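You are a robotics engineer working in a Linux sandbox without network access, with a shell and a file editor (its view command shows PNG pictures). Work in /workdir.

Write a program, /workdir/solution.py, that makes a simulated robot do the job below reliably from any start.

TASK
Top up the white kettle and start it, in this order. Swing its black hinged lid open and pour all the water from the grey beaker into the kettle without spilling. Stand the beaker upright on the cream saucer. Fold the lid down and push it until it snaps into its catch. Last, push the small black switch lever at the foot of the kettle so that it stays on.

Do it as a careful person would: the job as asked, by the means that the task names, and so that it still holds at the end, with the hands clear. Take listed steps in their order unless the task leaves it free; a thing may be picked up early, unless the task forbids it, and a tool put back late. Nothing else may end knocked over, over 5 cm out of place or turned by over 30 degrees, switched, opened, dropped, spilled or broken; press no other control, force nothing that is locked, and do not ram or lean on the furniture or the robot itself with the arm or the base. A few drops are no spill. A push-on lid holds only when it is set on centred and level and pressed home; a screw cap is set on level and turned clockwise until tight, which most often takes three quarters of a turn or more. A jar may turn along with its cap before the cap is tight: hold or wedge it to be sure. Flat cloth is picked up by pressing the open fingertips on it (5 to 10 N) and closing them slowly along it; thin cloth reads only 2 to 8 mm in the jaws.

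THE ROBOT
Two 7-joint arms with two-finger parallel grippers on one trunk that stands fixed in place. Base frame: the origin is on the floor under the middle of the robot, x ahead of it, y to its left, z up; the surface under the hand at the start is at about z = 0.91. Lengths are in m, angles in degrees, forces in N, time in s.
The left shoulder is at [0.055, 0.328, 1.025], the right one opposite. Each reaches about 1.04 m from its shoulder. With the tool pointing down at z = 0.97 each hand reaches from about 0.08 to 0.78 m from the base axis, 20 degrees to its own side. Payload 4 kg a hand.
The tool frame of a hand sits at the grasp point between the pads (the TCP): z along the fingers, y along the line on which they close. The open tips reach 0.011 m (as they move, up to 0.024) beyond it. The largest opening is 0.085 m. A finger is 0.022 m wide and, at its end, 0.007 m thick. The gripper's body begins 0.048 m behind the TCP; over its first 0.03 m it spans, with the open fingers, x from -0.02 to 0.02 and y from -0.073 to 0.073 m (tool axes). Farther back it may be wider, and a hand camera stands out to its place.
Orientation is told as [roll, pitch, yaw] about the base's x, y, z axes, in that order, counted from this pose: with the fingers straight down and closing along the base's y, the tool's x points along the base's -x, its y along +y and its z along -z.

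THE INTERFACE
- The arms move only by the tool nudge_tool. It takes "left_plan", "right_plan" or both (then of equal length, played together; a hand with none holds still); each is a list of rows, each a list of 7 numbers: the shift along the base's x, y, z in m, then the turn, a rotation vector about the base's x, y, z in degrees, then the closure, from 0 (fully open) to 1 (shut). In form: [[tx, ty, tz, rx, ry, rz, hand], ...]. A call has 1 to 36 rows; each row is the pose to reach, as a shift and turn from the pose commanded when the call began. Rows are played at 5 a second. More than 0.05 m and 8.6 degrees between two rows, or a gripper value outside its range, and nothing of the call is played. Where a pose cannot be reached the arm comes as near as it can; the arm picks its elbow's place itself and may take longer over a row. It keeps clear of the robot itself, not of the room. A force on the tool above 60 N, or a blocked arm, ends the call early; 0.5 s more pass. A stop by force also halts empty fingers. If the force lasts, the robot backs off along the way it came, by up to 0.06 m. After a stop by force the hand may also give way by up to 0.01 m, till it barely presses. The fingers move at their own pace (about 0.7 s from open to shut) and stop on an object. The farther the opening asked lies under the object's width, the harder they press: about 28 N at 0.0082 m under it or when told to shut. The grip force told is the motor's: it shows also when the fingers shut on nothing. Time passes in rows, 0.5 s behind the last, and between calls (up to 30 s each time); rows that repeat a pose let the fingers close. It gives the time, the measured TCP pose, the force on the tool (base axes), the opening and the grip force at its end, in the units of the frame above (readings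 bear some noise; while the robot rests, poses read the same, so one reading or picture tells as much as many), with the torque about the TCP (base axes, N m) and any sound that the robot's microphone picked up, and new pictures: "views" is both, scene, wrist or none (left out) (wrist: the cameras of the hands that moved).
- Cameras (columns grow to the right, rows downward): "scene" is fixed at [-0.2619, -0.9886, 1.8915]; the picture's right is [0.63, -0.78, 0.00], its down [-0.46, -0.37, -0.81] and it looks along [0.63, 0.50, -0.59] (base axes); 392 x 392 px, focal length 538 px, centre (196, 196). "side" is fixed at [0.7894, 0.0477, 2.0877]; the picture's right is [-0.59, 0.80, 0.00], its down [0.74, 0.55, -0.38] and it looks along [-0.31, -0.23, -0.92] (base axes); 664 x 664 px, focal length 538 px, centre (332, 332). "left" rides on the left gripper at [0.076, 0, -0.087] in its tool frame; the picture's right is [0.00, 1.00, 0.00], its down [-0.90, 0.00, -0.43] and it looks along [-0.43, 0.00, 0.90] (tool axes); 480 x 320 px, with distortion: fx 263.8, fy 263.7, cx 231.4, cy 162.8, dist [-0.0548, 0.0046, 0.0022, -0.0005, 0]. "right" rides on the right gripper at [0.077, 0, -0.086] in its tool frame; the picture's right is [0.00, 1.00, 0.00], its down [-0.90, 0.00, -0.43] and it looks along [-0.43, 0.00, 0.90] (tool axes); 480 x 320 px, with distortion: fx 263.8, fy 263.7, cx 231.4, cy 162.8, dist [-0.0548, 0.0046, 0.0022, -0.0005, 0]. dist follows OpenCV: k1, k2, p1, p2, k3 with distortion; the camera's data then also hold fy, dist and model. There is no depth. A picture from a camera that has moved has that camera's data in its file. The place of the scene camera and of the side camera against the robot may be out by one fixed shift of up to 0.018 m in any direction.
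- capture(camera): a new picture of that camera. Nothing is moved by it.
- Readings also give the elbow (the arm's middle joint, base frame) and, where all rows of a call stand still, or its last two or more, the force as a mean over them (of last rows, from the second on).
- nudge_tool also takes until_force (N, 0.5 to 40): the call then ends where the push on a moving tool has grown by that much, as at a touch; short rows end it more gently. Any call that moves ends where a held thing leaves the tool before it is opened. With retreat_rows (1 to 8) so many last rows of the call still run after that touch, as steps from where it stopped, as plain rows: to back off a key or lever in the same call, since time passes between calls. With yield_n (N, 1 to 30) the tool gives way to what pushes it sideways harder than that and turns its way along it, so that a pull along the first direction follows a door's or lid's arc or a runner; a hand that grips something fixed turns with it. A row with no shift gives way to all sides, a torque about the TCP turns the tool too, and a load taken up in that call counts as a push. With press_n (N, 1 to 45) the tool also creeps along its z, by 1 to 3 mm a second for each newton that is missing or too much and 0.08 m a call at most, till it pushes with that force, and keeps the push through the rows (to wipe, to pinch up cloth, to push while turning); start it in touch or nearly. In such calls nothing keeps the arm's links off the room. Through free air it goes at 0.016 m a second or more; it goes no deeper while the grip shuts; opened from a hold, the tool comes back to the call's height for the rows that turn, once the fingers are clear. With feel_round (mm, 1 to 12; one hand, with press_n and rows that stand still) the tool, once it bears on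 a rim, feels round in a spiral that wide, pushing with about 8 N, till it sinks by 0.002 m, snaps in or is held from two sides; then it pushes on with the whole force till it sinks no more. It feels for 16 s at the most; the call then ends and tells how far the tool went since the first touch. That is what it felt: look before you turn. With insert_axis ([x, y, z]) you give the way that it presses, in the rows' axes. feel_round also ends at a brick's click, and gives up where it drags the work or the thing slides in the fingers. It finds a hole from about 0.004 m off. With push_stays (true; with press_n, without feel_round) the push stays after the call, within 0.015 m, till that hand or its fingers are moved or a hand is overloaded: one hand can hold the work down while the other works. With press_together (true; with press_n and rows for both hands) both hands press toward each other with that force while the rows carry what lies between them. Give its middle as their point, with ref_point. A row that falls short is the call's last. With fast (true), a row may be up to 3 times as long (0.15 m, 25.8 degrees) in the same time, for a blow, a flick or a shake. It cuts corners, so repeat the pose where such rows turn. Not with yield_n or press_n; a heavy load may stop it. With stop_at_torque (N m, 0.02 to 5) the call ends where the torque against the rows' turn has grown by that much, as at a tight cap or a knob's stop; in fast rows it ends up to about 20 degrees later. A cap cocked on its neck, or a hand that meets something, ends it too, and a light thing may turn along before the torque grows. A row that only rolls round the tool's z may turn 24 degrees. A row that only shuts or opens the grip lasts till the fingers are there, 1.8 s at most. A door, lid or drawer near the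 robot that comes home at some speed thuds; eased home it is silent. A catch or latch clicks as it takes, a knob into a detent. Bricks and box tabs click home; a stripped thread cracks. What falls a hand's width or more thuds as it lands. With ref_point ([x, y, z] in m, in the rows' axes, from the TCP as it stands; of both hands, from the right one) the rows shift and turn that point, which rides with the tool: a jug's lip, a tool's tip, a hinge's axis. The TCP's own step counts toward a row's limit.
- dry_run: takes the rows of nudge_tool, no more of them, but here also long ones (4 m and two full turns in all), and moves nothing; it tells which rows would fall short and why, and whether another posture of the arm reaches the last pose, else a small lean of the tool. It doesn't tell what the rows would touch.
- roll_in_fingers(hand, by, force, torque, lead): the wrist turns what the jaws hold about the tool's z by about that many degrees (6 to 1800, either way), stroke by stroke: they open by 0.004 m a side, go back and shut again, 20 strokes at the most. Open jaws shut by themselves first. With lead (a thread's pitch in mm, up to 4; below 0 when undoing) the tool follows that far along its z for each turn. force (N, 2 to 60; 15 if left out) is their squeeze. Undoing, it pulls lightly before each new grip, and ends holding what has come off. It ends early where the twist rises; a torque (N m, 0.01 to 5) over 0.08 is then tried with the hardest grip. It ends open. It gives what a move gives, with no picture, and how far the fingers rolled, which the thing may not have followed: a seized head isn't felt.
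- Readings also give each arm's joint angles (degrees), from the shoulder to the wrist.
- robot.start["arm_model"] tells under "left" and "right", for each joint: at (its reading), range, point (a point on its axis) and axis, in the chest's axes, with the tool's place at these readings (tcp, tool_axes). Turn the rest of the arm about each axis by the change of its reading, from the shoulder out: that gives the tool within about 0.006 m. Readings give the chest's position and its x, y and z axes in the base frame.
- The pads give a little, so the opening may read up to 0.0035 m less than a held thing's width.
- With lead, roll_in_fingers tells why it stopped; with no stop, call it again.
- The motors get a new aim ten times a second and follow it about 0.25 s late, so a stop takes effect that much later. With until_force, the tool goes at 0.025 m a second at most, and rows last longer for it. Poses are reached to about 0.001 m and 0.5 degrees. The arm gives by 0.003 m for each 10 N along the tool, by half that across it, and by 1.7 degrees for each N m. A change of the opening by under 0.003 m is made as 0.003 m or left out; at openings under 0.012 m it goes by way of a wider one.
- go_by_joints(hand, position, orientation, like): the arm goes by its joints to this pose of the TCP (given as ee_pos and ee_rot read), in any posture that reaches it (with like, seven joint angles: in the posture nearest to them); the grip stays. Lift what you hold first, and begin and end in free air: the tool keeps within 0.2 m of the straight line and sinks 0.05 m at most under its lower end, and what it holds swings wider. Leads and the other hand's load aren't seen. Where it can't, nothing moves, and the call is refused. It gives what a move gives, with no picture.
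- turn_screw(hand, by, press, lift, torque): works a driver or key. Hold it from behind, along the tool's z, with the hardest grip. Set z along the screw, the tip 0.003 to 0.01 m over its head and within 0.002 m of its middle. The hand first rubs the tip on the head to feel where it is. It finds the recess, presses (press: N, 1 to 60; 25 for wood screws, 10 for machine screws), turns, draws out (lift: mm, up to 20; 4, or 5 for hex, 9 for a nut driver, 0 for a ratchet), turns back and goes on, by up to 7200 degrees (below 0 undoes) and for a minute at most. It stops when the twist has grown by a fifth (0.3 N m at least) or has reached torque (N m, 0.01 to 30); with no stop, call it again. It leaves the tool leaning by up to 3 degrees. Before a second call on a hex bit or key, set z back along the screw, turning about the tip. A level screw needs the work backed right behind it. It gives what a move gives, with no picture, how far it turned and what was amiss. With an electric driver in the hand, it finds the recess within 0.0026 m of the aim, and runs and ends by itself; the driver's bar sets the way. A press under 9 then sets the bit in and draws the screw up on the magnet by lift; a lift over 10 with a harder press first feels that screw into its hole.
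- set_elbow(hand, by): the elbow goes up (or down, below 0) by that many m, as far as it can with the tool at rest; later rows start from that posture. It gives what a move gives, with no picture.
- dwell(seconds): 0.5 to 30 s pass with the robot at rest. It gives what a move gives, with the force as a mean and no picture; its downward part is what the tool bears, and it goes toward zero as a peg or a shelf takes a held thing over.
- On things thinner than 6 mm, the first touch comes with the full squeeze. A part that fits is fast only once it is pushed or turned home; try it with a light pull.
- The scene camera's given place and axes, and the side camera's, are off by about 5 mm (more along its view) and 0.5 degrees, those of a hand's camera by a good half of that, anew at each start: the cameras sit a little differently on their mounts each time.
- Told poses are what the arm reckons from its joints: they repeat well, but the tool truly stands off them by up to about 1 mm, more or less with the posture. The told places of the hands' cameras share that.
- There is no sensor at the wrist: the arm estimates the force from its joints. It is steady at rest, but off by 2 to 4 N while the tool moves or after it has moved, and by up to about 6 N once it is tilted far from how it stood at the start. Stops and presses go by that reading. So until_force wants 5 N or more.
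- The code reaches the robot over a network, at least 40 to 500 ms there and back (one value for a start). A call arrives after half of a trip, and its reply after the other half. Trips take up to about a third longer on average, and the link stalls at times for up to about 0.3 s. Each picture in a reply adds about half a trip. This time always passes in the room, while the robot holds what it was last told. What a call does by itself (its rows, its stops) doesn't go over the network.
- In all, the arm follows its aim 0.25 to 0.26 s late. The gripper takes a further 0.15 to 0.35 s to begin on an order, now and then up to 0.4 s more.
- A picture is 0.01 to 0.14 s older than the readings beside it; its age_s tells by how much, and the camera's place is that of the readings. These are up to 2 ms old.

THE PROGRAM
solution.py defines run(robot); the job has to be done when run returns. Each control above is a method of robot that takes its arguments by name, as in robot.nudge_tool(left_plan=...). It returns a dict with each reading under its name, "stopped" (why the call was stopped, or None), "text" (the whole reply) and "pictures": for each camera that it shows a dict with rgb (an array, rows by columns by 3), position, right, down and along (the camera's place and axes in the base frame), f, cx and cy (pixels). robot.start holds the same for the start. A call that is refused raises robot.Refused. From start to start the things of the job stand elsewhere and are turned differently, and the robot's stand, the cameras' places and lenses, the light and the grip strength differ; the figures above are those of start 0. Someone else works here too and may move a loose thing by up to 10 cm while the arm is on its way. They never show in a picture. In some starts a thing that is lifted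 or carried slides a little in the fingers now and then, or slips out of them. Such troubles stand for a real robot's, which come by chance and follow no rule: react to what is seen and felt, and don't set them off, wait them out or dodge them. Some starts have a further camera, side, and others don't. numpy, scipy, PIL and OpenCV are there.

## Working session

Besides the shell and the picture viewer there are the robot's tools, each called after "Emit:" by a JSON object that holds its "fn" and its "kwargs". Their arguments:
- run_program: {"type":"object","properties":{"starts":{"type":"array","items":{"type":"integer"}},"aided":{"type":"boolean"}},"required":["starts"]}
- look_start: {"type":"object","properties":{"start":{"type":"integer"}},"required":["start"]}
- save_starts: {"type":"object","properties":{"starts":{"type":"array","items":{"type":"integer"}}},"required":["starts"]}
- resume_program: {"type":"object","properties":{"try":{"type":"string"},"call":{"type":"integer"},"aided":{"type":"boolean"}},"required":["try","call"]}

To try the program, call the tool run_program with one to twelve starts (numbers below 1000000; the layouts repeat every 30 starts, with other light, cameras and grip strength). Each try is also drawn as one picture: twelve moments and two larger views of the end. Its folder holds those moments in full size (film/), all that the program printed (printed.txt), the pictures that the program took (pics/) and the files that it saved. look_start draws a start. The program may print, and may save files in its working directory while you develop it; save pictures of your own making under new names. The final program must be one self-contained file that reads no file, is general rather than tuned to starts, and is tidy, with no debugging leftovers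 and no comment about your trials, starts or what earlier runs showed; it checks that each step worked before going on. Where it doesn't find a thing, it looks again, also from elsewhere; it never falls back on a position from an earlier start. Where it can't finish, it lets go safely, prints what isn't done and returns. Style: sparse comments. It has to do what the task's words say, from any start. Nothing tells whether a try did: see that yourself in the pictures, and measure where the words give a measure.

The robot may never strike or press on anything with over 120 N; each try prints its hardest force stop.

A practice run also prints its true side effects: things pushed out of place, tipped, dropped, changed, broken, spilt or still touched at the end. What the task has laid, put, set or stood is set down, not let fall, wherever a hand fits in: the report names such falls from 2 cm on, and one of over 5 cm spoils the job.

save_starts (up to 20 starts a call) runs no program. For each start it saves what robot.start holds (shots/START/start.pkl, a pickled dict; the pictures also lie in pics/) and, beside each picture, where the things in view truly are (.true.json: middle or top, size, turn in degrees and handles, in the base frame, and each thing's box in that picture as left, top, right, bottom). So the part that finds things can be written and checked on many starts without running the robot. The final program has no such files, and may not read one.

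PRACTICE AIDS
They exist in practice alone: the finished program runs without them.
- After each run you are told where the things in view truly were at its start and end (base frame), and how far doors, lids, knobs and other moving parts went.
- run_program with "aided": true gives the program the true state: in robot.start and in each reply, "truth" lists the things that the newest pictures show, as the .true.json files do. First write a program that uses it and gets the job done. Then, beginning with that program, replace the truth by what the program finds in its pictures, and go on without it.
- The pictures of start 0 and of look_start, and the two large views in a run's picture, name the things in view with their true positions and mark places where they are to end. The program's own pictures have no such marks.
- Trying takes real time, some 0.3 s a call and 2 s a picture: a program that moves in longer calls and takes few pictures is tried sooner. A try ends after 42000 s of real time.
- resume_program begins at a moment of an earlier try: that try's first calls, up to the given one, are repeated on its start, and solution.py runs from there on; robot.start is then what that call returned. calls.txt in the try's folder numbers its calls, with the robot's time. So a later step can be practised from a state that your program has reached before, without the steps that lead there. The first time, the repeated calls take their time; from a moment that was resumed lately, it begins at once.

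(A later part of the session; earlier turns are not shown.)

Emit:
{"fn": "run_program", "kwargs": {"starts": [80,86,87,88,89,90,91,92,94,104,197,200]}}

```text
start 80: the program ran to its end; ended at 239 s after 98 calls; force stops 0; side effects: none; picture: runs/043_start80/film.png
truly, at the start (base frame, m): kettle lid middle [0.96, 0.265, 1.125], turned to -0.0 degrees (shut 0.0, open 82.0); ceramic beaker middle [0.85, 0.018, 0.958], turned 41.0 degrees; kettle middle [0.96, 0.237, 1.024], turned -90.0 degrees; saucer middle [0.604, 0.282, 0.92], turned -62.0 degrees; kettle switch middle [0.863, 0.213, 0.948], turned to 0.0 degrees (shut 0.0, open 14.0); linen napkin middle [0.25, 0.625, 0.88], its own corners [[0.39, 0.485, 0.88], [0.39, 0.765, 0.88], [0.11, 0.765, 0.88], [0.11, 0.485, 0.88]], 100% lying open; iron heat dial middle [0.635, 0.625, 0.958], turned to 0.0 degrees (shut 0.0, open 270.0); ironing board middle [0.27, 0.625, 0.439], turned 180.0 degrees
truly, at the end (base frame, m): kettle lid middle [0.96, 0.265, 1.125], turned to -0.0 degrees (shut 0.0, open 82.0); ceramic beaker middle [0.605, 0.282, 0.964], turned 62.0 degrees; kettle middle [0.959, 0.237, 1.024], turned -91.0 degrees; saucer middle [0.604, 0.282, 0.92], turned -62.0 degrees; kettle switch middle [0.863, 0.215, 0.939], turned to 14.0 degrees (shut 0.0, open 14.0); lid middle [1.02, 0.05, 1.12], turned -90.0 degrees; water bottle middle [1.02, 0.05, 1.016], turned -90.0 degrees; tea box middle [0.974, 0.102, 1.473], turned -93.0 degrees; kettle base middle [0.96, 0.268, 0.921], turned -90.0 degrees; tea box middle [0.974, 0.244, 1.473], turned -90.0 degrees; tea box middle [0.974, -0.04, 1.473], turned -91.0 degrees; top drawer middle [0.766, 0.167, 0.78],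 slid to 0.0 (shut 0.0, open 0.475); tea box middle [0.975, 0.385, 1.473], turned -89.0 degrees; kettle plug middle [1.138, 0.33, 1.1], turned -90.0 degrees; kettle cord middle [1.101, 0.313, 0.961]
truly, parts that move: kettle lid turns from 0 (shut) to 82 (open) degrees: -0 at the start, -0 to 82 on the way, -0 at the end; kettle switch turns from 0 (shut) to 14 (open) degrees: 0 at the start, 0 to 14 on the way, 14 at the end; iron heat dial turns from 0 (shut) to 270 (open) degrees: 0 at the start, 0 to 0 on the way, 0 at the end; top drawer slides from 0 (shut) to 475 (open) mm: 0 at the start, 0 to 0 on the way, 0 at the end; tap spout turns from 0 (shut) to 60 (open) degrees: 0 at the start, 0 to 0 on the way, 0 at the end; second drawer slides from 0 (shut) to 475 (open) mm: 0 at the start, 0 to 0 on the way, 0 at the end; tap lever turns from 0 (shut) to 40 (open) degrees: 0 at the start, 0 to 0 on the way, 0 at the end
Done: the kettle is topped up, shut and on, and the beaker stands on the saucer.

start 86: the program ran to its end; ended at 266 s after 101 calls; force stops 0; side effects: none; picture: runs/043_start86/film.png
truly, at the start (base frame, m): kettle lid middle [0.796, -0.492, 1.125], turned to -0.0 degrees (shut 0.0, open 82.0); ceramic beaker middle [0.489, -0.464, 0.958], turned -171.0 degrees; kettle middle [0.775, -0.512, 1.024], turned -135.0 degrees; saucer middle [0.581, -0.226, 0.92], turned -165.0 degrees; kettle switch middle [0.69, -0.46, 0.948], turned to 0.0 degrees (shut 0.0, open 14.0); handkerchief middle [0.349, 0.467, 0.88], its own corners [[0.355, 0.331, 0.88], [0.483, 0.468, 0.88], [0.345, 0.596, 0.881], [0.218, 0.459, 0.881]], 100% lying open; linen napkin middle [0.548, 0.265, 0.88], its own corners [[0.548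, 0.067, 0.88], [0.746, 0.265, 0.88], [0.548, 0.463, 0.88], [0.35, 0.265, 0.88]], 100% lying open; ironing board middle [0.562, 0.251, 0.439], turned 135.0 degrees; top drawer middle [0.589, -0.423, 0.78], slid to 0.0 (shut 0.0, open 0.475)
truly, at the end (base frame, m): kettle lid middle [0.795, -0.491, 1.125], turned to -0.0 degrees (shut 0.0, open 82.0); ceramic beaker middle [0.581, -0.224, 0.964], turned -141.0 degrees; kettle middle [0.775, -0.51, 1.024], turned -135.0 degrees; saucer middle [0.581, -0.226, 0.92], turned -165.0 degrees; kettle switch middle [0.691, -0.46, 0.939], turned to 14.0 degrees (shut 0.0, open 14.0); handkerchief middle [0.349, 0.467, 0.88], its own corners [[0.355, 0.331, 0.88], [0.483, 0.468, 0.88], [0.345, 0.596, 0.881], [0.218, 0.459, 0.881]], 100% lying open; lid middle [0.686, -0.686, 1.12], turned -135.0 degrees; linen napkin middle [0.548, 0.265, 0.88], its own corners [[0.548, 0.067, 0.88], [0.746, 0.265, 0.88], [0.548, 0.463, 0.88], [0.35, 0.265, 0.88]], 100% lying open; water bottle middle [0.686, -0.686, 1.016], turned -135.0 degrees; tea box middle [0.691, -0.617, 1.473], turned -138.0 degrees; tea box middle [0.791, -0.516, 1.473], turned -135.0 degrees; kettle base middle [0.798, -0.489, 0.921], turned -135.0 degrees; ironing board middle [0.562, 0.251, 0.439], turned 135.0 degrees; tea box middle [0.59, -0.717, 1.473], turned -136.0 degrees; tea box middle [0.89, -0.417, 1.473], turned -134.0 degrees; top drawer middle [0.589, -0.423, 0.78], slid to 0.0 (shut 0.0, open 0.475)
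truly, parts that move: kettle lid turns from 0 (shut) to 82 (open) degrees: -0 at the start, -0 to 82 on the way, -0 at the end; kettle switch turns from 0 (shut) to 14 (open) degrees: 0 at the start, 0 to 14 on the way, 14 at the end; top drawer slides from 0 (shut) to 475 (open) mm: 0 at the start, 0 to 0 on the way, 0 at the end; tap spout turns from 0 (shut) to 60 (open) degrees: 0 at the start, 0 to 0 on the way, 0 at the end; second drawer slides from 0 (shut) to 475 (open) mm: 0 at the start, 0 to 0 on the way, 0 at the end; iron heat dial turns from 0 (shut) to 270 (open) degrees: 0 at the start, 0 to 0 on the way, 0 at the end
Done: the kettle is topped up, shut and on, and the beaker stands on the saucer.

start 87: the program ran to its end; ended at 265 s after 99 calls; force stops 0; side effects: none; picture: runs/043_start87/film.png
truly, at the start (base frame, m): kettle lid middle [0.831, -0.527, 1.125], turned to -0.0 degrees (shut 0.0, open 82.0); ceramic beaker middle [0.585, -0.6, 0.958], turned 27.0 degrees; kettle middle [0.811, -0.547, 1.024], turned -135.0 degrees; saucer middle [0.622, -0.26, 0.92], turned -24.0 degrees; kettle switch middle [0.725, -0.496, 0.948], turned to 0.0 degrees (shut 0.0, open 14.0); handkerchief middle [0.385, 0.431, 0.88], its own corners [[0.391, 0.295, 0.88], [0.518, 0.433, 0.88], [0.38, 0.561, 0.881], [0.254, 0.424, 0.881]], 100% lying open; linen napkin middle [0.583, 0.23, 0.88], its own corners [[0.583, 0.032, 0.88], [0.781, 0.23, 0.88], [0.583, 0.428, 0.88], [0.385, 0.23, 0.88]], 100% lying open; ironing board middle [0.598, 0.216, 0.439], turned 135.0 degrees; top drawer middle [0.624, -0.459, 0.78], slid to 0.0 (shut 0.0, open 0.475)
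truly, at the end (base frame, m): kettle lid middle [0.831, -0.527, 1.125], turned to -0.0 degrees (shut 0.0, open 82.0); ceramic beaker middle [0.622, -0.259, 0.964], turned -17.0 degrees; kettle middle [0.811, -0.547, 1.024], turned -135.0 degrees; saucer middle [0.622, -0.26, 0.92], turned -24.0 degrees; kettle switch middle [0.727, -0.496, 0.939], turned to 14.0 degrees (shut 0.0, open 14.0); handkerchief middle [0.385, 0.431, 0.88], its own corners [[0.391, 0.295, 0.88], [0.518, 0.433, 0.88], [0.38, 0.561, 0.881], [0.254, 0.424, 0.881]], 100% lying open; lid middle [0.721, -0.721, 1.12], turned -135.0 degrees; linen napkin middle [0.583, 0.23, 0.88], its own corners [[0.583, 0.032, 0.88], [0.781, 0.23, 0.88], [0.583, 0.428, 0.88], [0.385, 0.23, 0.88]], 100% lying open; tea box middle [0.827, -0.552, 1.473], turned -135.0 degrees; kettle base middle [0.833, -0.525, 0.921], turned -135.0 degrees; tea box middle [0.726, -0.652, 1.473], turned -138.0 degrees; water bottle middle [0.721, -0.721, 1.016], turned -135.0 degrees; tea box middle [0.926, -0.452, 1.473], turned -134.0 degrees; ironing board middle [0.598, 0.216, 0.439], turned 135.0 degrees; tea box middle [0.626, -0.752, 1.473], turned -136.0 degrees; top drawer middle [0.624, -0.459, 0.78], slid to 0.0 (shut 0.0, open 0.475)
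truly, parts that move: kettle lid turns from 0 (shut) to 82 (open) degrees: -0 at the start, -0 to 81.9 on the way, -0 at the end; kettle switch turns from 0 (shut) to 14 (open) degrees: 0 at the start, 0 to 14 on the way, 14 at the end; top drawer slides from 0 (shut) to 475 (open) mm: 0 at the start, 0 to 0 on the way, 0 at the end; tap spout turns from 0 (shut) to 60 (open) degrees: 0 at the start, 0 to 0 on the way, 0 at the end; second drawer slides from 0 (shut) to 475 (open) mm: 0 at the start, 0 to 0 on the way, 0 at the end; tap lever turns from 0 (shut) to 40 (open) degrees: 0 at the start, 0 to 0 on the way, 0 at the end; iron heat dial turns from 0 (shut) to 270 (open) degrees: 0 at the start, 0 to 0 on the way, 0 at the end
Done: the kettle is topped up, shut and on, and the beaker stands on the saucer.

start 88: the program ran to its end; ended at 252 s after 99 calls; force stops 0; side effects: none; picture: runs/043_start88/film.png
truly, at the start (base frame, m): kettle lid middle [0.796, -0.492, 1.125], turned to -0.0 degrees (shut 0.0, open 82.0); ceramic beaker middle [0.358, -0.373, 0.958], turned 22.0 degrees; kettle middle [0.775, -0.512, 1.024], turned -135.0 degrees; saucer middle [0.597, -0.253, 0.92], turned -9.0 degrees; kettle switch middle [0.69, -0.46, 0.948], turned to 0.0 degrees (shut 0.0, open 14.0); handkerchief middle [0.349, 0.467, 0.88], its own corners [[0.355, 0.331, 0.88], [0.483, 0.468, 0.88], [0.345, 0.596, 0.881], [0.218, 0.459, 0.881]], 100% lying open; linen napkin middle [0.548, 0.265, 0.88], its own corners [[0.548, 0.067, 0.88], [0.746, 0.265, 0.88], [0.548, 0.463, 0.88], [0.35, 0.265, 0.88]], 100% lying open; ironing board middle [0.562, 0.251, 0.439], turned 135.0 degrees; top drawer middle [0.589, -0.423, 0.78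], slid to 0.0 (shut 0.0, open 0.475)
truly, at the end (base frame, m): kettle lid middle [0.796, -0.492, 1.125], turned to -0.0 degrees (shut 0.0, open 82.0); ceramic beaker middle [0.597, -0.254, 0.964], turned -6.0 degrees; kettle middle [0.775, -0.512, 1.024], turned -135.0 degrees; saucer middle [0.597, -0.253, 0.92], turned -10.0 degrees; kettle switch middle [0.691, -0.461, 0.939], turned to 14.0 degrees (shut 0.0, open 14.0); handkerchief middle [0.349, 0.467, 0.88], its own corners [[0.355, 0.331, 0.88], [0.483, 0.468, 0.88], [0.345, 0.596, 0.881], [0.218, 0.459, 0.881]], 100% lying open; lid middle [0.686, -0.686, 1.12], turned -135.0 degrees; linen napkin middle [0.548, 0.265, 0.88], its own corners [[0.548, 0.067, 0.88], [0.746, 0.265, 0.88], [0.548, 0.463, 0.88], [0.35, 0.265, 0.88]], 100% lying open; water bottle middle [0.686, -0.686, 1.016], turned -135.0 degrees; tea box middle [0.691, -0.617, 1.473], turned -138.0 degrees; tea box middle [0.791, -0.516, 1.473], turned -135.0 degrees; kettle base middle [0.798, -0.489, 0.921], turned -135.0 degrees; ironing board middle [0.562, 0.251, 0.439], turned 135.0 degrees; tea box middle [0.59, -0.717, 1.473], turned -136.0 degrees; top drawer middle [0.589, -0.423, 0.78], slid to 0.0 (shut 0.0, open 0.475); tea box middle [0.89, -0.417, 1.473], turned -134.0 degrees
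truly, parts that move: kettle lid turns from 0 (shut) to 82 (open) degrees: -0 at the start, -0 to 81.9 on the way, -0 at the end; kettle switch turns from 0 (shut) to 14 (open) degrees: 0 at the start, 0 to 14 on the way, 14 at the end; top drawer slides from 0 (shut) to 475 (open) mm: 0 at the start, 0 to 0 on the way, 0 at the end; second drawer slides from 0 (shut) to 475 (open) mm: 0 at the start, 0 to 0 on the way, 0 at the end; iron heat dial turns from 0 (shut) to 270 (open) degrees: 0 at the start, 0 to 0 on the way, 0 at the end
Done: the kettle is topped up, shut and on, and the beaker stands on the saucer.

start 89: the program ran to its end; ended at 326 s after 114 calls; force stops 0; side effects: none; picture: runs/043_start89/film.png
truly, at the start (base frame, m): kettle lid middle [0.76, -0.527, 1.125], turned to -0.0 degrees (shut 0.0, open 82.0); ceramic beaker middle [0.541, -0.268, 0.958], turned 40.0 degrees; kettle middle [0.74, -0.547, 1.024], turned -135.0 degrees; saucer middle [0.66, -0.363, 0.92], turned 54.0 degrees; kettle switch middle [0.655, -0.496, 0.948], turned to 0.0 degrees (shut 0.0, open 14.0); handkerchief middle [0.314, 0.431, 0.88], its own corners [[0.32, 0.295, 0.88], [0.447, 0.433, 0.88], [0.31, 0.561, 0.881], [0.183, 0.424, 0.881]], 100% lying open; linen napkin middle [0.513, 0.23, 0.88], its own corners [[0.513, 0.032, 0.88], [0.711, 0.23, 0.88], [0.513, 0.428, 0.88], [0.315, 0.23, 0.88]], 100% lying open; ironing board middle [0.527, 0.216, 0.439], turned 135.0 degrees; top drawer middle [0.554, -0.459, 0.78], slid to 0.0 (shut 0.0, open 0.475); iron plug middle [0.805, 0.239, 1.08], turned -45.0 degrees
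truly, at the end (base frame, m): kettle lid middle [0.761, -0.529, 1.125], turned to -0.0 degrees (shut 0.0, open 82.0); ceramic beaker middle [0.661, -0.366, 0.964], turned 170.0 degrees; kettle middle [0.74, -0.548, 1.024], turned -135.0 degrees; saucer middle [0.66, -0.363, 0.92], turned 54.0 degrees; kettle switch middle [0.656, -0.496, 0.939], turned to 14.0 degrees (shut 0.0, open 14.0); handkerchief middle [0.314, 0.431, 0.88], its own corners [[0.32, 0.295, 0.88], [0.447, 0.433, 0.88], [0.31, 0.561, 0.881], [0.183, 0.424, 0.881]], 100% lying open; lid middle [0.651, -0.721, 1.12], turned -135.0 degrees; linen napkin middle [0.513, 0.23, 0.88], its own corners [[0.513, 0.032, 0.88], [0.711, 0.23, 0.88], [0.513, 0.428, 0.88], [0.315, 0.23, 0.88]], 100% lying open; water bottle middle [0.651, -0.721, 1.016], turned -135.0 degrees; tea box middle [0.655, -0.652, 1.473], turned -138.0 degrees; tea box middle [0.756, -0.552, 1.473], turned -135.0 degrees; kettle base middle [0.762, -0.525, 0.921], turned -135.0 degrees; ironing board middle [0.527, 0.216, 0.439], turned 135.0 degrees; tea box middle [0.855, -0.452, 1.473], turned -134.0 degrees; kettle plug middle [0.932, -0.607, 1.1], turned -135.0 degrees; top drawer middle [0.554, -0.459, 0.78], slid to 0.0 (shut 0.0, open 0.475)
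truly, parts that move: kettle lid turns from 0 (shut) to 82 (open) degrees: -0 at the start, -0 to 82 on the way, -0 at the end; kettle switch turns from 0 (shut) to 14 (open) degrees: 0 at the start, 0 to 14 on the way, 14 at the end; top drawer slides from 0 (shut) to 475 (open) mm: 0 at the start, 0 to 0 on the way, 0 at the end; iron heat dial turns from 0 (shut) to 270 (open) degrees: 0 at the start, 0 to 0 on the way, 0 at the end; second drawer slides from 0 (shut) to 475 (open) mm: 0 at the start, 0 to 0 on the way, 0 at the end; tap spout turns from 0 (shut) to 60 (open) degrees: 0 at the start, 0 to 0 on the way, 0 at the end
Done: the kettle is topped up, shut and on, and the beaker stands on the saucer.

start 90: the program ran to its end; ended at 280 s after 100 calls; force stops 0; side effects: none; picture: runs/043_start90/film.png
truly, at the start (base frame, m): kettle lid middle [0.796, -0.492, 1.125], turned to -0.0 degrees (shut 0.0, open 82.0); ceramic beaker middle [0.395, -0.364, 0.958], turned -43.0 degrees; kettle middle [0.775, -0.512, 1.024], turned -135.0 degrees; saucer middle [0.581, -0.307, 0.92], turned -72.0 degrees; kettle switch middle [0.69, -0.46, 0.948], turned to 0.0 degrees (shut 0.0, open 14.0); handkerchief middle [0.349, 0.467, 0.88], its own corners [[0.355, 0.331, 0.88], [0.483, 0.468, 0.88], [0.345, 0.596, 0.881], [0.218, 0.459, 0.881]], 100% lying open; linen napkin middle [0.548, 0.265, 0.88], its own corners [[0.548, 0.067, 0.88], [0.746, 0.265, 0.88], [0.548, 0.463, 0.88], [0.35, 0.265, 0.88]], 100% lying open; ironing board middle [0.562, 0.251, 0.439], turned 135.0 degrees; top drawer middle [0.589, -0.423, 0.78], slid to 0.0 (shut 0.0, open 0.475)
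truly, at the end (base frame, m): kettle lid middle [0.795, -0.492, 1.125], turned to -0.0 degrees (shut 0.0, open 82.0); ceramic beaker middle [0.581, -0.307, 0.964], turned -36.0 degrees; kettle middle [0.775, -0.512, 1.024], turned -134.0 degrees; saucer middle [0.581, -0.307, 0.92], turned -72.0 degrees; kettle switch middle [0.69, -0.462, 0.939], turned to 14.0 degrees (shut 0.0, open 14.0); handkerchief middle [0.349, 0.467, 0.88], its own corners [[0.355, 0.331, 0.88], [0.483, 0.468, 0.88], [0.345, 0.596, 0.881], [0.218, 0.459, 0.881]], 100% lying open; lid middle [0.686, -0.686, 1.12], turned -135.0 degrees; linen napkin middle [0.548, 0.265, 0.88], its own corners [[0.548, 0.067, 0.88], [0.746, 0.265, 0.88], [0.548, 0.463, 0.88], [0.35, 0.265, 0.88]], 100% lying open; water bottle middle [0.686, -0.686, 1.016], turned -135.0 degrees; tea box middle [0.691, -0.617, 1.473], turned -138.0 degrees; tea box middle [0.791, -0.516, 1.473], turned -135.0 degrees; kettle base middle [0.798, -0.489, 0.921], turned -135.0 degrees; ironing board middle [0.562, 0.251, 0.439], turned 135.0 degrees; tea box middle [0.59, -0.717, 1.473], turned -136.0 degrees; tea box middle [0.89, -0.417, 1.473], turned -134.0 degrees; top drawer middle [0.589, -0.423, 0.78], slid to 0.0 (shut 0.0, open 0.475)
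truly, parts that move: kettle lid turns from 0 (shut) to 82 (open) degrees: -0 at the start, -0 to 81.8 on the way, -0 at the end; kettle switch turns from 0 (shut) to 14 (open) degrees: 0 at the start, 0 to 14 on the way, 14 at the end; top drawer slides from 0 (shut) to 475 (open) mm: 0 at the start, 0 to 0 on the way, 0 at the end; second drawer slides from 0 (shut) to 475 (open) mm: 0 at the start, 0 to 0 on the way, 0 at the end; iron heat dial turns from 0 (shut) to 270 (open) degrees: 0 at the start, 0 to 0 on the way, 0 at the end
Done: the kettle is topped up, shut and on, and the beaker stands on the saucer.

start 91: the program ran to its end; ended at 332 s after 118 calls; force stops 0; side effects: none; picture: runs/043_start91/film.png
truly, at the start (base frame, m): kettle lid middle [0.796, -0.492, 1.125], turned to -0.0 degrees (shut 0.0, open 82.0); ceramic beaker middle [0.59, -0.443, 0.958], turned -58.0 degrees; kettle middle [0.775, -0.512, 1.024], turned -135.0 degrees; saucer middle [0.603, -0.227, 0.92], turned 55.0 degrees; kettle switch middle [0.69, -0.46, 0.948], turned to 0.0 degrees (shut 0.0, open 14.0); handkerchief middle [0.349, 0.467, 0.88], its own corners [[0.355, 0.331, 0.88], [0.483, 0.468, 0.88], [0.345, 0.596, 0.881], [0.218, 0.459, 0.881]], 100% lying open; linen napkin middle [0.548, 0.265, 0.88], its own corners [[0.548, 0.067, 0.88], [0.746, 0.265, 0.88], [0.548, 0.463, 0.88], [0.35, 0.265, 0.88]], 100% lying open; ironing board middle [0.562, 0.251, 0.439], turned 135.0 degrees; top drawer middle [0.589, -0.423, 0.78], slid to 0.0 (shut 0.0, open 0.475)
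truly, at the end (base frame, m): kettle lid middle [0.796, -0.492, 1.125], turned to -0.0 degrees (shut 0.0, open 82.0); ceramic beaker middle [0.603, -0.227, 0.964], turned 85.0 degrees; kettle middle [0.775, -0.511, 1.024], turned -136.0 degrees; saucer middle [0.603, -0.227, 0.92], turned 55.0 degrees; kettle switch middle [0.692, -0.459, 0.939], turned to 14.0 degrees (shut 0.0, open 14.0); handkerchief middle [0.349, 0.467, 0.88], its own corners [[0.355, 0.331, 0.88], [0.483, 0.468, 0.88], [0.345, 0.596, 0.881], [0.218, 0.459, 0.881]], 100% lying open; lid middle [0.686, -0.686, 1.12], turned -135.0 degrees; linen napkin middle [0.548, 0.265, 0.88], its own corners [[0.548, 0.067, 0.88], [0.746, 0.265, 0.88], [0.548, 0.463, 0.88], [0.35, 0.265, 0.88]], 100% lying open; water bottle middle [0.686, -0.686, 1.016], turned -135.0 degrees; tea box middle [0.691, -0.617, 1.473], turned -138.0 degrees; tea box middle [0.791, -0.516, 1.473], turned -135.0 degrees; kettle base middle [0.798, -0.489, 0.921], turned -135.0 degrees; ironing board middle [0.562, 0.251, 0.439], turned 135.0 degrees; tea box middle [0.59, -0.717, 1.473], turned -136.0 degrees; tea box middle [0.89, -0.417, 1.473], turned -134.0 degrees; top drawer middle [0.589, -0.423, 0.78], slid to 0.0 (shut 0.0, open 0.475)
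truly, parts that move: kettle lid turns from 0 (shut) to 82 (open) degrees: -0 at the start, -0 to 81.7 on the way, -0 at the end; kettle switch turns from 0 (shut) to 14 (open) degrees: 0 at the start, 0 to 14 on the way, 14 at the end; top drawer slides from 0 (shut) to 475 (open) mm: 0 at the start, 0 to 0 on the way, 0 at the end; second drawer slides from 0 (shut) to 475 (open) mm: 0 at the start, 0 to 0 on the way, 0 at the end; iron heat dial turns from 0 (shut) to 270 (open) degrees: 0 at the start, 0 to 0 on the way, 0 at the end
Done: the kettle is topped up, shut and on, and the beaker stands on the saucer.

start 92: the program ran to its end; ended at 279 s after 99 calls; force stops 0; side effects: none; picture: runs/043_start92/film.png
truly, at the start (base frame, m): kettle lid middle [0.796, -0.492, 1.125], turned to -0.0 degrees (shut 0.0, open 82.0); ceramic beaker middle [0.546, -0.489, 0.958], turned -177.0 degrees; kettle middle [0.775, -0.512, 1.024], turned -135.0 degrees; saucer middle [0.59, -0.305, 0.92], turned -65.0 degrees; kettle switch middle [0.69, -0.46, 0.948], turned to 0.0 degrees (shut 0.0, open 14.0); handkerchief middle [0.349, 0.467, 0.88], its own corners [[0.355, 0.331, 0.88], [0.483, 0.468, 0.88], [0.345, 0.596, 0.881], [0.218, 0.459, 0.881]], 100% lying open; linen napkin middle [0.548, 0.265, 0.88], its own corners [[0.548, 0.067, 0.88], [0.746, 0.265, 0.88], [0.548, 0.463, 0.88], [0.35, 0.265, 0.88]], 100% lying open; ironing board middle [0.562, 0.251, 0.439], turned 135.0 degrees; top drawer middle [0.589, -0.423, 0.78], slid to 0.0 (shut 0.0, open 0.475)
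truly, at the end (base frame, m): kettle lid middle [0.796, -0.492, 1.125], turned to -0.0 degrees (shut 0.0, open 82.0); ceramic beaker middle [0.591, -0.303, 0.964], turned -57.0 degrees; kettle middle [0.776, -0.511, 1.024], turned -135.0 degrees; saucer middle [0.59, -0.305, 0.92], turned -65.0 degrees; kettle switch middle [0.691, -0.46, 0.939], turned to 14.0 degrees (shut 0.0, open 14.0); handkerchief middle [0.349, 0.467, 0.88], its own corners [[0.355, 0.331, 0.88], [0.483, 0.468, 0.88], [0.345, 0.596, 0.881], [0.218, 0.459, 0.881]], 100% lying open; lid middle [0.686, -0.686, 1.12], turned -135.0 degrees; linen napkin middle [0.548, 0.265, 0.88], its own corners [[0.548, 0.067, 0.88], [0.746, 0.265, 0.88], [0.548, 0.463, 0.88], [0.35, 0.265, 0.88]], 100% lying open; water bottle middle [0.686, -0.686, 1.016], turned -135.0 degrees; tea box middle [0.691, -0.617, 1.473], turned -138.0 degrees; tea box middle [0.791, -0.516, 1.473], turned -135.0 degrees; kettle base middle [0.798, -0.489, 0.921], turned -135.0 degrees; ironing board middle [0.562, 0.251, 0.439], turned 135.0 degrees; tea box middle [0.59, -0.717, 1.473], turned -136.0 degrees; top drawer middle [0.589, -0.423, 0.78], slid to 0.0 (shut 0.0, open 0.475); tea box middle [0.89, -0.417, 1.473], turned -134.0 degrees
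truly, parts that move: kettle lid turns from 0 (shut) to 82 (open) degrees: -0 at the start, -0 to 82 on the way, -0 at the end; kettle switch turns from 0 (shut) to 14 (open) degrees: 0 at the start, 0 to 14 on the way, 14 at the end; top drawer slides from 0 (shut) to 475 (open) mm: 0 at the start, 0 to 0 on the way, 0 at the end; second drawer slides from 0 (shut) to 475 (open) mm: 0 at the start, 0 to 0 on the way, 0 at the end; iron heat dial turns from 0 (shut) to 270 (open) degrees: 0 at the start, 0 to 0 on the way, 0 at the end
Done: the kettle is topped up, shut and on, and the beaker stands on the saucer.

start 94: the program ran to its end; ended at 273 s after 100 calls; force stops 0; side effects: none; picture: runs/043_start94/film.png
truly, at the start (base frame, m): kettle lid middle [0.796, -0.492, 1.125], turned to -0.0 degrees (shut 0.0, open 82.0); ceramic beaker middle [0.412, -0.439, 0.958], turned -115.0 degrees; kettle middle [0.775, -0.512, 1.024], turned -135.0 degrees; saucer middle [0.561, -0.228, 0.92], turned -15.0 degrees; kettle switch middle [0.69, -0.46, 0.948], turned to 0.0 degrees (shut 0.0, open 14.0); handkerchief middle [0.349, 0.467, 0.88], its own corners [[0.355, 0.331, 0.88], [0.483, 0.468, 0.88], [0.345, 0.596, 0.881], [0.218, 0.459, 0.881]], 100% lying open; linen napkin middle [0.548, 0.265, 0.88], its own corners [[0.548, 0.067, 0.88], [0.746, 0.265, 0.88], [0.548, 0.463, 0.88], [0.35, 0.265, 0.88]], 100% lying open; ironing board middle [0.562, 0.251, 0.439], turned 135.0 degrees; top drawer middle [0.589, -0.423, 0.78], slid to 0.0 (shut 0.0, open 0.475)
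truly, at the end (base frame, m): kettle lid middle [0.796, -0.493, 1.125], turned to -0.0 degrees (shut 0.0, open 82.0); ceramic beaker middle [0.561, -0.227, 0.964], turned 79.0 degrees; kettle middle [0.775, -0.512, 1.024], turned -135.0 degrees; saucer middle [0.561, -0.228, 0.92], turned -15.0 degrees; kettle switch middle [0.691, -0.461, 0.939], turned to 14.0 degrees (shut 0.0, open 14.0); handkerchief middle [0.349, 0.467, 0.88], its own corners [[0.355, 0.331, 0.88], [0.483, 0.468, 0.88], [0.345, 0.596, 0.881], [0.218, 0.459, 0.881]], 100% lying open; lid middle [0.686, -0.686, 1.12], turned -135.0 degrees; linen napkin middle [0.548, 0.265, 0.88], its own corners [[0.548, 0.067, 0.88], [0.746, 0.265, 0.88], [0.548, 0.463, 0.88], [0.35, 0.265, 0.88]], 100% lying open; tea box middle [0.691, -0.617, 1.473], turned -138.0 degrees; water bottle middle [0.686, -0.686, 1.016], turned -135.0 degrees; tea box middle [0.791, -0.516, 1.473], turned -135.0 degrees; kettle base middle [0.798, -0.489, 0.921], turned -135.0 degrees; ironing board middle [0.562, 0.251, 0.439], turned 135.0 degrees; tea box middle [0.59, -0.717, 1.473], turned -136.0 degrees; tea box middle [0.89, -0.417, 1.473], turned -134.0 degrees; kettle plug middle [0.967, -0.571, 1.1], turned -135.0 degrees
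truly, parts that move: kettle lid turns from 0 (shut) to 82 (open) degrees: -0 at the start, -0 to 81.7 on the way, -0 at the end; kettle switch turns from 0 (shut) to 14 (open) degrees: 0 at the start, 0 to 14 on the way, 14 at the end; top drawer slides from 0 (shut) to 475 (open) mm: 0 at the start, 0 to 0 on the way, 0 at the end; second drawer slides from 0 (shut) to 475 (open) mm: 0 at the start, 0 to 0 on the way, 0 at the end; iron heat dial turns from 0 (shut) to 270 (open) degrees: 0 at the start, 0 to 0 on the way, 0 at the end
Done: the kettle is topped up, shut and on, and the beaker stands on the saucer.

start 104: the program ran to its end; ended at 268 s after 102 calls; force stops 0; side effects: none; picture: runs/043_start104/film.png
truly, at the start (base frame, m): kettle lid middle [0.76, -0.527, 1.125], turned to -0.0 degrees (shut 0.0, open 82.0); ceramic beaker middle [0.377, -0.336, 0.958], turned 16.0 degrees; kettle middle [0.74, -0.547, 1.024], turned -135.0 degrees; saucer middle [0.51, -0.457, 0.92], turned -25.0 degrees; kettle switch middle [0.655, -0.496, 0.948], turned to 0.0 degrees (shut 0.0, open 14.0); handkerchief middle [0.314, 0.431, 0.88], its own corners [[0.32, 0.295, 0.88], [0.447, 0.433, 0.88], [0.31, 0.561, 0.881], [0.183, 0.424, 0.881]], 100% lying open; linen napkin middle [0.513, 0.23, 0.88], its own corners [[0.513, 0.032, 0.88], [0.711, 0.23, 0.88], [0.513, 0.428, 0.88], [0.315, 0.23, 0.88]], 100% lying open; ironing board middle [0.527, 0.216, 0.439], turned 135.0 degrees; top drawer middle [0.554, -0.459, 0.78], slid to 0.0 (shut 0.0, open 0.475); iron plug middle [0.805, 0.239, 1.08], turned -45.0 degrees
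truly, at the end (base frame, m): kettle lid middle [0.76, -0.527, 1.125], turned to -0.0 degrees (shut 0.0, open 82.0); ceramic beaker middle [0.51, -0.457, 0.964], turned 9.0 degrees; kettle middle [0.74, -0.546, 1.024], turned -135.0 degrees; saucer middle [0.51, -0.458, 0.92], turned -25.0 degrees; kettle switch middle [0.656, -0.496, 0.939], turned to 14.0 degrees (shut 0.0, open 14.0); handkerchief middle [0.314, 0.431, 0.88], its own corners [[0.32, 0.295, 0.88], [0.447, 0.433, 0.88], [0.31, 0.561, 0.881], [0.183, 0.424, 0.881]], 100% lying open; linen napkin middle [0.513, 0.23, 0.88], its own corners [[0.513, 0.032, 0.88], [0.711, 0.23, 0.88], [0.513, 0.428, 0.88], [0.315, 0.23, 0.88]], 100% lying open; lid middle [0.651, -0.721, 1.12], turned -135.0 degrees; tea box middle [0.756, -0.552, 1.473], turned -135.0 degrees; tea box middle [0.655, -0.652, 1.473], turned -138.0 degrees; kettle base middle [0.762, -0.525, 0.921], turned -135.0 degrees; tea box middle [0.855, -0.452, 1.473], turned -134.0 degrees; water bottle middle [0.651, -0.721, 1.016], turned -135.0 degrees; ironing board middle [0.527, 0.216, 0.439], turned 135.0 degrees; kettle plug middle [0.932, -0.607, 1.1], turned -135.0 degrees; tea box middle [0.555, -0.752, 1.473], turned -136.0 degrees
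truly, parts that move: kettle lid turns from 0 (shut) to 82 (open) degrees: -0 at the start, -0 to 82 on the way, -0 at the end; kettle switch turns from 0 (shut) to 14 (open) degrees: 0 at the start, 0 to 14 on the way, 14 at the end; top drawer slides from 0 (shut) to 475 (open) mm: 0 at the start, 0 to 0 on the way, 0 at the end; second drawer slides from 0 (shut) to 475 (open) mm: 0 at the start, 0 to 0 on the way, 0 at the end; iron heat dial turns from 0 (shut) to 270 (open) degrees: 0 at the start, 0 to 0 on the way, 0 at the end; tap spout turns from 0 (shut) to 60 (open) degrees: 0 at the start, 0 to 0 on the way, 0 at the end
Done: the kettle is topped up, shut and on, and the beaker stands on the saucer.

start 197: the program ran to its end; ended at 225 s after 99 calls; force stops 0; side effects: none; picture: runs/043_start197/film.png
truly, at the start (base frame, m): kettle lid middle [0.96, 0.265, 1.125], turned to -0.0 degrees (shut 0.0, open 82.0); ceramic beaker middle [0.776, 0.032, 0.958], turned -161.0 degrees; kettle middle [0.96, 0.237, 1.024], turned -90.0 degrees; saucer middle [0.635, 0.232, 0.92], turned -110.0 degrees; kettle switch middle [0.863, 0.213, 0.948], turned to 0.0 degrees (shut 0.0, open 14.0); linen napkin middle [0.25, 0.625, 0.88], its own corners [[0.39, 0.485, 0.88], [0.39, 0.765, 0.88], [0.11, 0.765, 0.88], [0.11, 0.485, 0.88]], 100% lying open; iron heat dial middle [0.635, 0.625, 0.958], turned to 0.0 degrees (shut 0.0, open 270.0); ironing board middle [0.27, 0.625, 0.439], turned 180.0 degrees
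truly, at the end (base frame, m): kettle lid middle [0.96, 0.264, 1.125], turned to -0.0 degrees (shut 0.0, open 82.0); ceramic beaker middle [0.634, 0.233, 0.964], turned 134.0 degrees; kettle middle [0.959, 0.236, 1.024], turned -90.0 degrees; saucer middle [0.635, 0.232, 0.92], turned -110.0 degrees; kettle switch middle [0.864, 0.213, 0.939], turned to 14.0 degrees (shut 0.0, open 14.0); lid middle [1.02, 0.05, 1.12], turned -90.0 degrees; water bottle middle [1.02, 0.05, 1.016], turned -90.0 degrees; tea box middle [0.974, 0.102, 1.473], turned -93.0 degrees; tea box middle [0.974, 0.244, 1.473], turned -90.0 degrees; kettle base middle [0.96, 0.268, 0.921], turned -90.0 degrees; tea box middle [0.975, 0.385, 1.473], turned -89.0 degrees; top drawer middle [0.766, 0.167, 0.78], slid to 0.0 (shut 0.0, open 0.475); kettle plug middle [1.138, 0.33, 1.1], turned -90.0 degrees; kettle cord middle [1.101, 0.313, 0.961]
truly, parts that move: kettle lid turns from 0 (shut) to 82 (open) degrees: -0 at the start, -0 to 82 on the way, -0 at the end; kettle switch turns from 0 (shut) to 14 (open) degrees: 0 at the start, 0 to 14 on the way, 14 at the end; iron heat dial turns from 0 (shut) to 270 (open) degrees: 0 at the start, 0 to 0 on the way, 0 at the end; top drawer slides from 0 (shut) to 475 (open) mm: 0 at the start, 0 to 0 on the way, 0 at the end; tap spout turns from 0 (shut) to 60 (open) degrees: 0 at the start, 0 to 0 on the way, 0 at the end; second drawer slides from 0 (shut) to 475 (open) mm: 0 at the start, 0 to 0 on the way, 0 at the end
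Done: the kettle is topped up, shut and on, and the beaker stands on the saucer.

start 200: the program ran to its end; ended at 259 s after 99 calls; force stops 0; side effects: none; picture: runs/043_start200/film.png
truly, at the start (base frame, m): kettle lid middle [0.96, 0.265, 1.125], turned to -0.0 degrees (shut 0.0, open 82.0); ceramic beaker middle [0.85, 0.018, 0.958], turned 41.0 degrees; kettle middle [0.96, 0.237, 1.024], turned -90.0 degrees; saucer middle [0.604, 0.282, 0.92], turned -62.0 degrees; kettle switch middle [0.863, 0.213, 0.948], turned to 0.0 degrees (shut 0.0, open 14.0); linen napkin middle [0.25, 0.625, 0.88], its own corners [[0.39, 0.485, 0.88], [0.39, 0.765, 0.88], [0.11, 0.765, 0.88], [0.11, 0.485, 0.88]], 100% lying open; iron heat dial middle [0.635, 0.625, 0.958], turned to 0.0 degrees (shut 0.0, open 270.0); ironing board middle [0.27, 0.625, 0.439], turned 180.0 degrees
truly, at the end (base frame, m): kettle lid middle [0.96, 0.265, 1.125], turned to -0.0 degrees (shut 0.0, open 82.0); ceramic beaker middle [0.601, 0.284, 0.964], turned 9.0 degrees; kettle middle [0.96, 0.237, 1.024], turned -89.0 degrees; saucer middle [0.604, 0.282, 0.92], turned -62.0 degrees; kettle switch middle [0.865, 0.212, 0.939], turned to 14.0 degrees (shut 0.0, open 14.0); lid middle [1.02, 0.05, 1.12], turned -90.0 degrees; water bottle middle [1.02, 0.05, 1.016], turned -90.0 degrees; tea box middle [0.974, 0.102, 1.473], turned -93.0 degrees; kettle base middle [0.96, 0.268, 0.921], turned -90.0 degrees; tea box middle [0.974, 0.244, 1.473], turned -90.0 degrees; tea box middle [0.974, -0.04, 1.473], turned -91.0 degrees; top drawer middle [0.766, 0.167, 0.78], slid to 0.0 (shut 0.0, open 0.475); tea box middle [0.975, 0.385, 1.473], turned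 -89.0 degrees; kettle plug middle [1.138, 0.33, 1.1], turned -90.0 degrees; kettle cord middle [1.101, 0.313, 0.961]
truly, parts that move: kettle lid turns from 0 (shut) to 82 (open) degrees: -0 at the start, -0 to 81.9 on the way, -0 at the end; kettle switch turns from 0 (shut) to 14 (open) degrees: 0 at the start, 0 to 14 on the way, 14 at the end; iron heat dial turns from 0 (shut) to 270 (open) degrees: 0 at the start, 0 to 0 on the way, 0 at the end; top drawer slides from 0 (shut) to 475 (open) mm: 0 at the start, 0 to 0 on the way, 0 at the end; tap spout turns from 0 (shut) to 60 (open) degrees: 0 at the start, 0 to 0 on the way, 0 at the end; second drawer slides from 0 (shut) to 475 (open) mm: 0 at the start, 0 to 0 on the way, 0 at the end; tap lever turns from 0 (shut) to 40 (open) degrees: 0 at the start, 0 to 0 on the way, 0 at the end
Done: the kettle is topped up, shut and on, and the beaker stands on the saucer.
```

```bash
cd /workdir && ls runs/043_start89 runs/043_start89/pics | head -70; cut -c1-170 runs/043_start89/calls.txt | sed -n 1,120p
```

```text
runs/043_start89:
calls.txt
film
film.png
pics
printed.txt
solution.py

runs/043_start89/pics:
000_left.json
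000_left.png
000_right.json
000_right.png
000_scene.json
000_scene.png
000_side.json
000_side.png
001_scene.json
001_scene.png
002_side.json
002_side.png
006_right.json
006_right.png
010_right.json
010_right.png
013_right.json
013_right.png
028_right.json
028_right.png
031_right.json
031_right.png
042_right.json
042_right.png
043_right.json
043_right.png
046_right.json
046_right.png
051_right.json
051_right.png
053_right.json
053_right.png
062_right.json
062_right.png
063_right.json
063_right.png
066_right.json
066_right.png
069_right.json
069_right.png
071_right.json
071_right.png
076_right.json
076_right.png
079_right.json
079_right.png
081_right.json
081_right.png
088_right.json
088_right.png
092_right.json
092_right.png
094_right.json
094_right.png
097_right.json
097_right.png
101_right.json
101_right.png
102_right.json
102_right.png
104_right.json
1 0.2 s capture
2 0.7 s capture
3 11.3 s go_by_joints
4 13.0 s nudge_tool
5 13.4 s capture
6 26.7 s go_by_joints
7 30.4 s nudge_tool
8 30.7 s capture
9 34.1 s nudge_tool
10 34.5 s capture
11 36.8 s nudge_tool
12 38.6 s nudge_tool
13 41.5 s nudge_tool
14 43.7 s nudge_tool
15 46.8 s nudge_tool
16 48.8 s nudge_tool
17 51.9 s nudge_tool
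18 55.6 s nudge_tool
19 62.3 s go_by_joints
20 65.2 s nudge_tool
21 65.6 s capture
22 68.3 s nudge_tool
23 68.6 s capture
24 71.7 s nudge_tool
25 74.0 s nudge_tool
26 76.0 s nudge_tool
27 80.7 s nudge_tool
28 83.0 s nudge_tool
29 86.2 s nudge_tool
30 90.3 s nudge_tool
31 90.6 s capture
32 94.9 s capture
33 99.2 s nudge_tool
34 99.5 s capture
35 119.1 s go_by_joints
36 126.8 s nudge_tool
37 127.1 s capture
38 129.8 s nudge_tool
39 130.2 s capture
40 133.7 s nudge_tool
41 135.7 s nudge_tool
42 138.3 s nudge_tool
43 139.9 s nudge_tool
44 142.2 s nudge_tool
45 145.2 s nudge_tool
46 145.6 s capture
47 149.9 s capture
48 154.0 s nudge_tool
49 154.3 s capture
50 170.9 s nudge_tool
51 171.2 s capture
52 173.9 s nudge_tool
53 174.2 s capture
54 177.7 s nudge_tool
55 179.9 s nudge_tool
56 182.8 s nudge_tool
57 183.1 s capture
58 189.8 s nudge_tool
59 190.2 s capture
60 194.3 s nudge_tool
61 194.7 s capture
62 197.7 s nudge_tool
63 198.0 s dry_run
64 203.3 s nudge_tool
65 206.3 s dwell
66 211.6 s nudge_tool
67 211.9 s capture
68 215.8 s nudge_tool
69 221.0 s nudge_tool
70 221.4 s capture
71 226.8 s nudge_tool
72 227.1 s capture
73 230.2 s nudge_tool
74 230.5 s capture
75 235.2 s nudge_tool
76 237.3 s nudge_tool
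77 241.7 s nudge_tool
78 242.1 s capture
79 242.6 s capture
80 243.2 s capture
81 255.3 s go_by_joints
82 257.7 s nudge_tool
83 258.0 s capture
84 260.6 s nudge_tool
85 261.0 s capture
86 264.1 s nudge_tool
87 266.1 s nudge_tool
88 270.7 s nudge_tool
89 272.8 s nudge_tool
90 276.0 s nudge_tool
91 277.9 s nudge_tool
92 278.2 s capture
93 283.4 s nudge_tool
94 283.8 s capture
95 286.5 s nudge_tool
96 286.9 s capture
97 289.1 s nudge_tool
98 290.7 s nudge_tool
99 294.2 s nudge_tool
100 296.4 s nudge_tool
101 298.7 s nudge_tool
102 299.0 s capture
103 305.9 s nudge_tool
104 306.3 s capture
105 309.3 s nudge_tool
106 309.6 s capture
107 312.6 s nudge_tool
108 314.6 s nudge_tool
109 318.1 s nudge_tool
110 320.3 s nudge_tool
111 322.1 s nudge_tool
112 322.5 s capture
113 325.3 s nudge_tool
114 325.6 s capture
```

View /workdir/runs/043_start91/film.png

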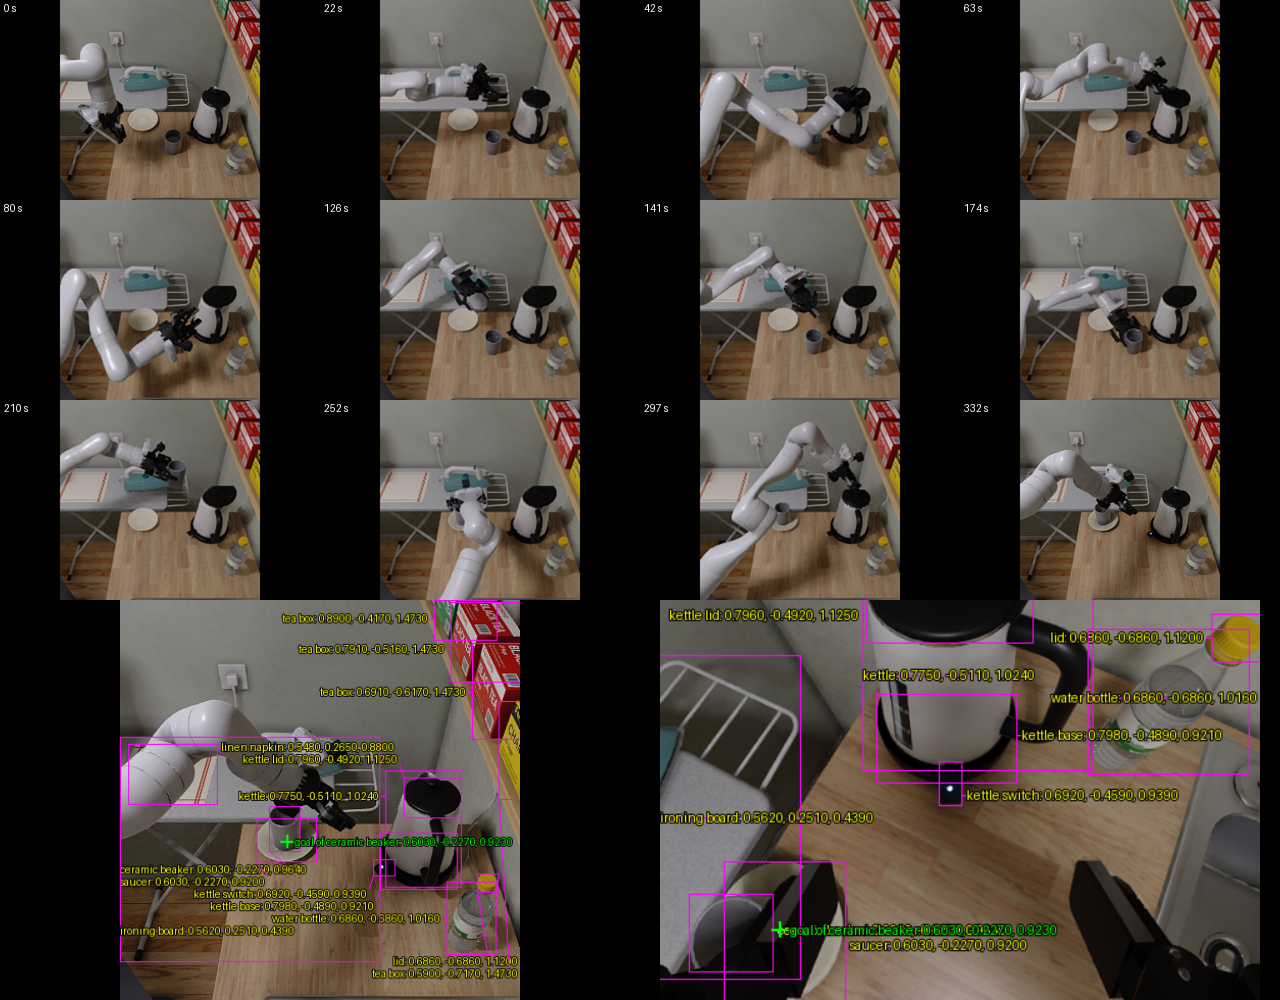

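```bash
cd /workdir && ls runs/043_start91/pics/*right.png | xargs -n1 basename | tr '\n' ' '; echo; sed -n 30,62p runs/043_start91/calls.txt | tr '\n' ';'; python3 - <<'E'
from PIL import Image, ImageDraw
import glob
rows=[]
for run,lo,hi in (('043_start89',46,80),('043_start91',40,80)):
    ps=[p for p in sorted(glob.glob(f'runs/{run}/pics/*_right.png')) if lo<=int(p.split('/')[-1][:3])<=hi][:8]
    rows+=ps+[None]*(8-len(ps))
W,H=400,267
im=Image.new('RGB',(4*W,4*H))
for i,p in enumerate(rows):
    if p:
        t=Image.open(p).convert('RGB').resize((W,H)); ImageDraw.Draw(t).text((4,4),p[9:16]+' '+p.split('/')[-1],fill='yellow'); im.paste(t,((i%4)*W,(i//4)*H))
im.save('v/retry.png')
E
```

```text
000_right.png 006_right.png 010_right.png 013_right.png 028_right.png 031_right.png 042_right.png 043_right.png 046_right.png 051_right.png 053_right.png 062_right.png 063_right.png 067_right.png 069_right.png 074_right.png 077_right.png 079_right.png 086_right.png 090_right.png 093_right.png 095_right.png 098_right.png 101_right.png 107_right.png 108_right.png 109_right.png 112_right.png 115_right.png 123_right.png 125_right.png 127_right.png 134_right.png 137_right.png 139_right.png 145_right.png 148_right.png 
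30 84.0 s nudge_tool;31 84.3 s capture;32 89.5 s capture;33 93.6 s nudge_tool;34 94.0 s capture;35 118.2 s go_by_joints;36 126.1 s nudge_tool;37 126.4 s capture;38 129.1 s nudge_tool;39 129.4 s capture;40 133.0 s nudge_tool;41 135.0 s nudge_tool;42 137.1 s nudge_tool;43 138.7 s nudge_tool;44 140.9 s nudge_tool;45 145.1 s nudge_tool;46 145.4 s capture;47 149.6 s capture;48 165.4 s nudge_tool;49 165.7 s capture;50 168.4 s nudge_tool;51 168.7 s capture;52 172.2 s nudge_tool;53 174.2 s nudge_tool;54 177.1 s nudge_tool;55 177.4 s capture;56 184.2 s nudge_tool;57 184.5 s capture;58 188.5 s nudge_tool;59 188.8 s capture;60 191.5 s nudge_tool;61 191.8 s dry_run;62 197.0 s nudge_tool;
```

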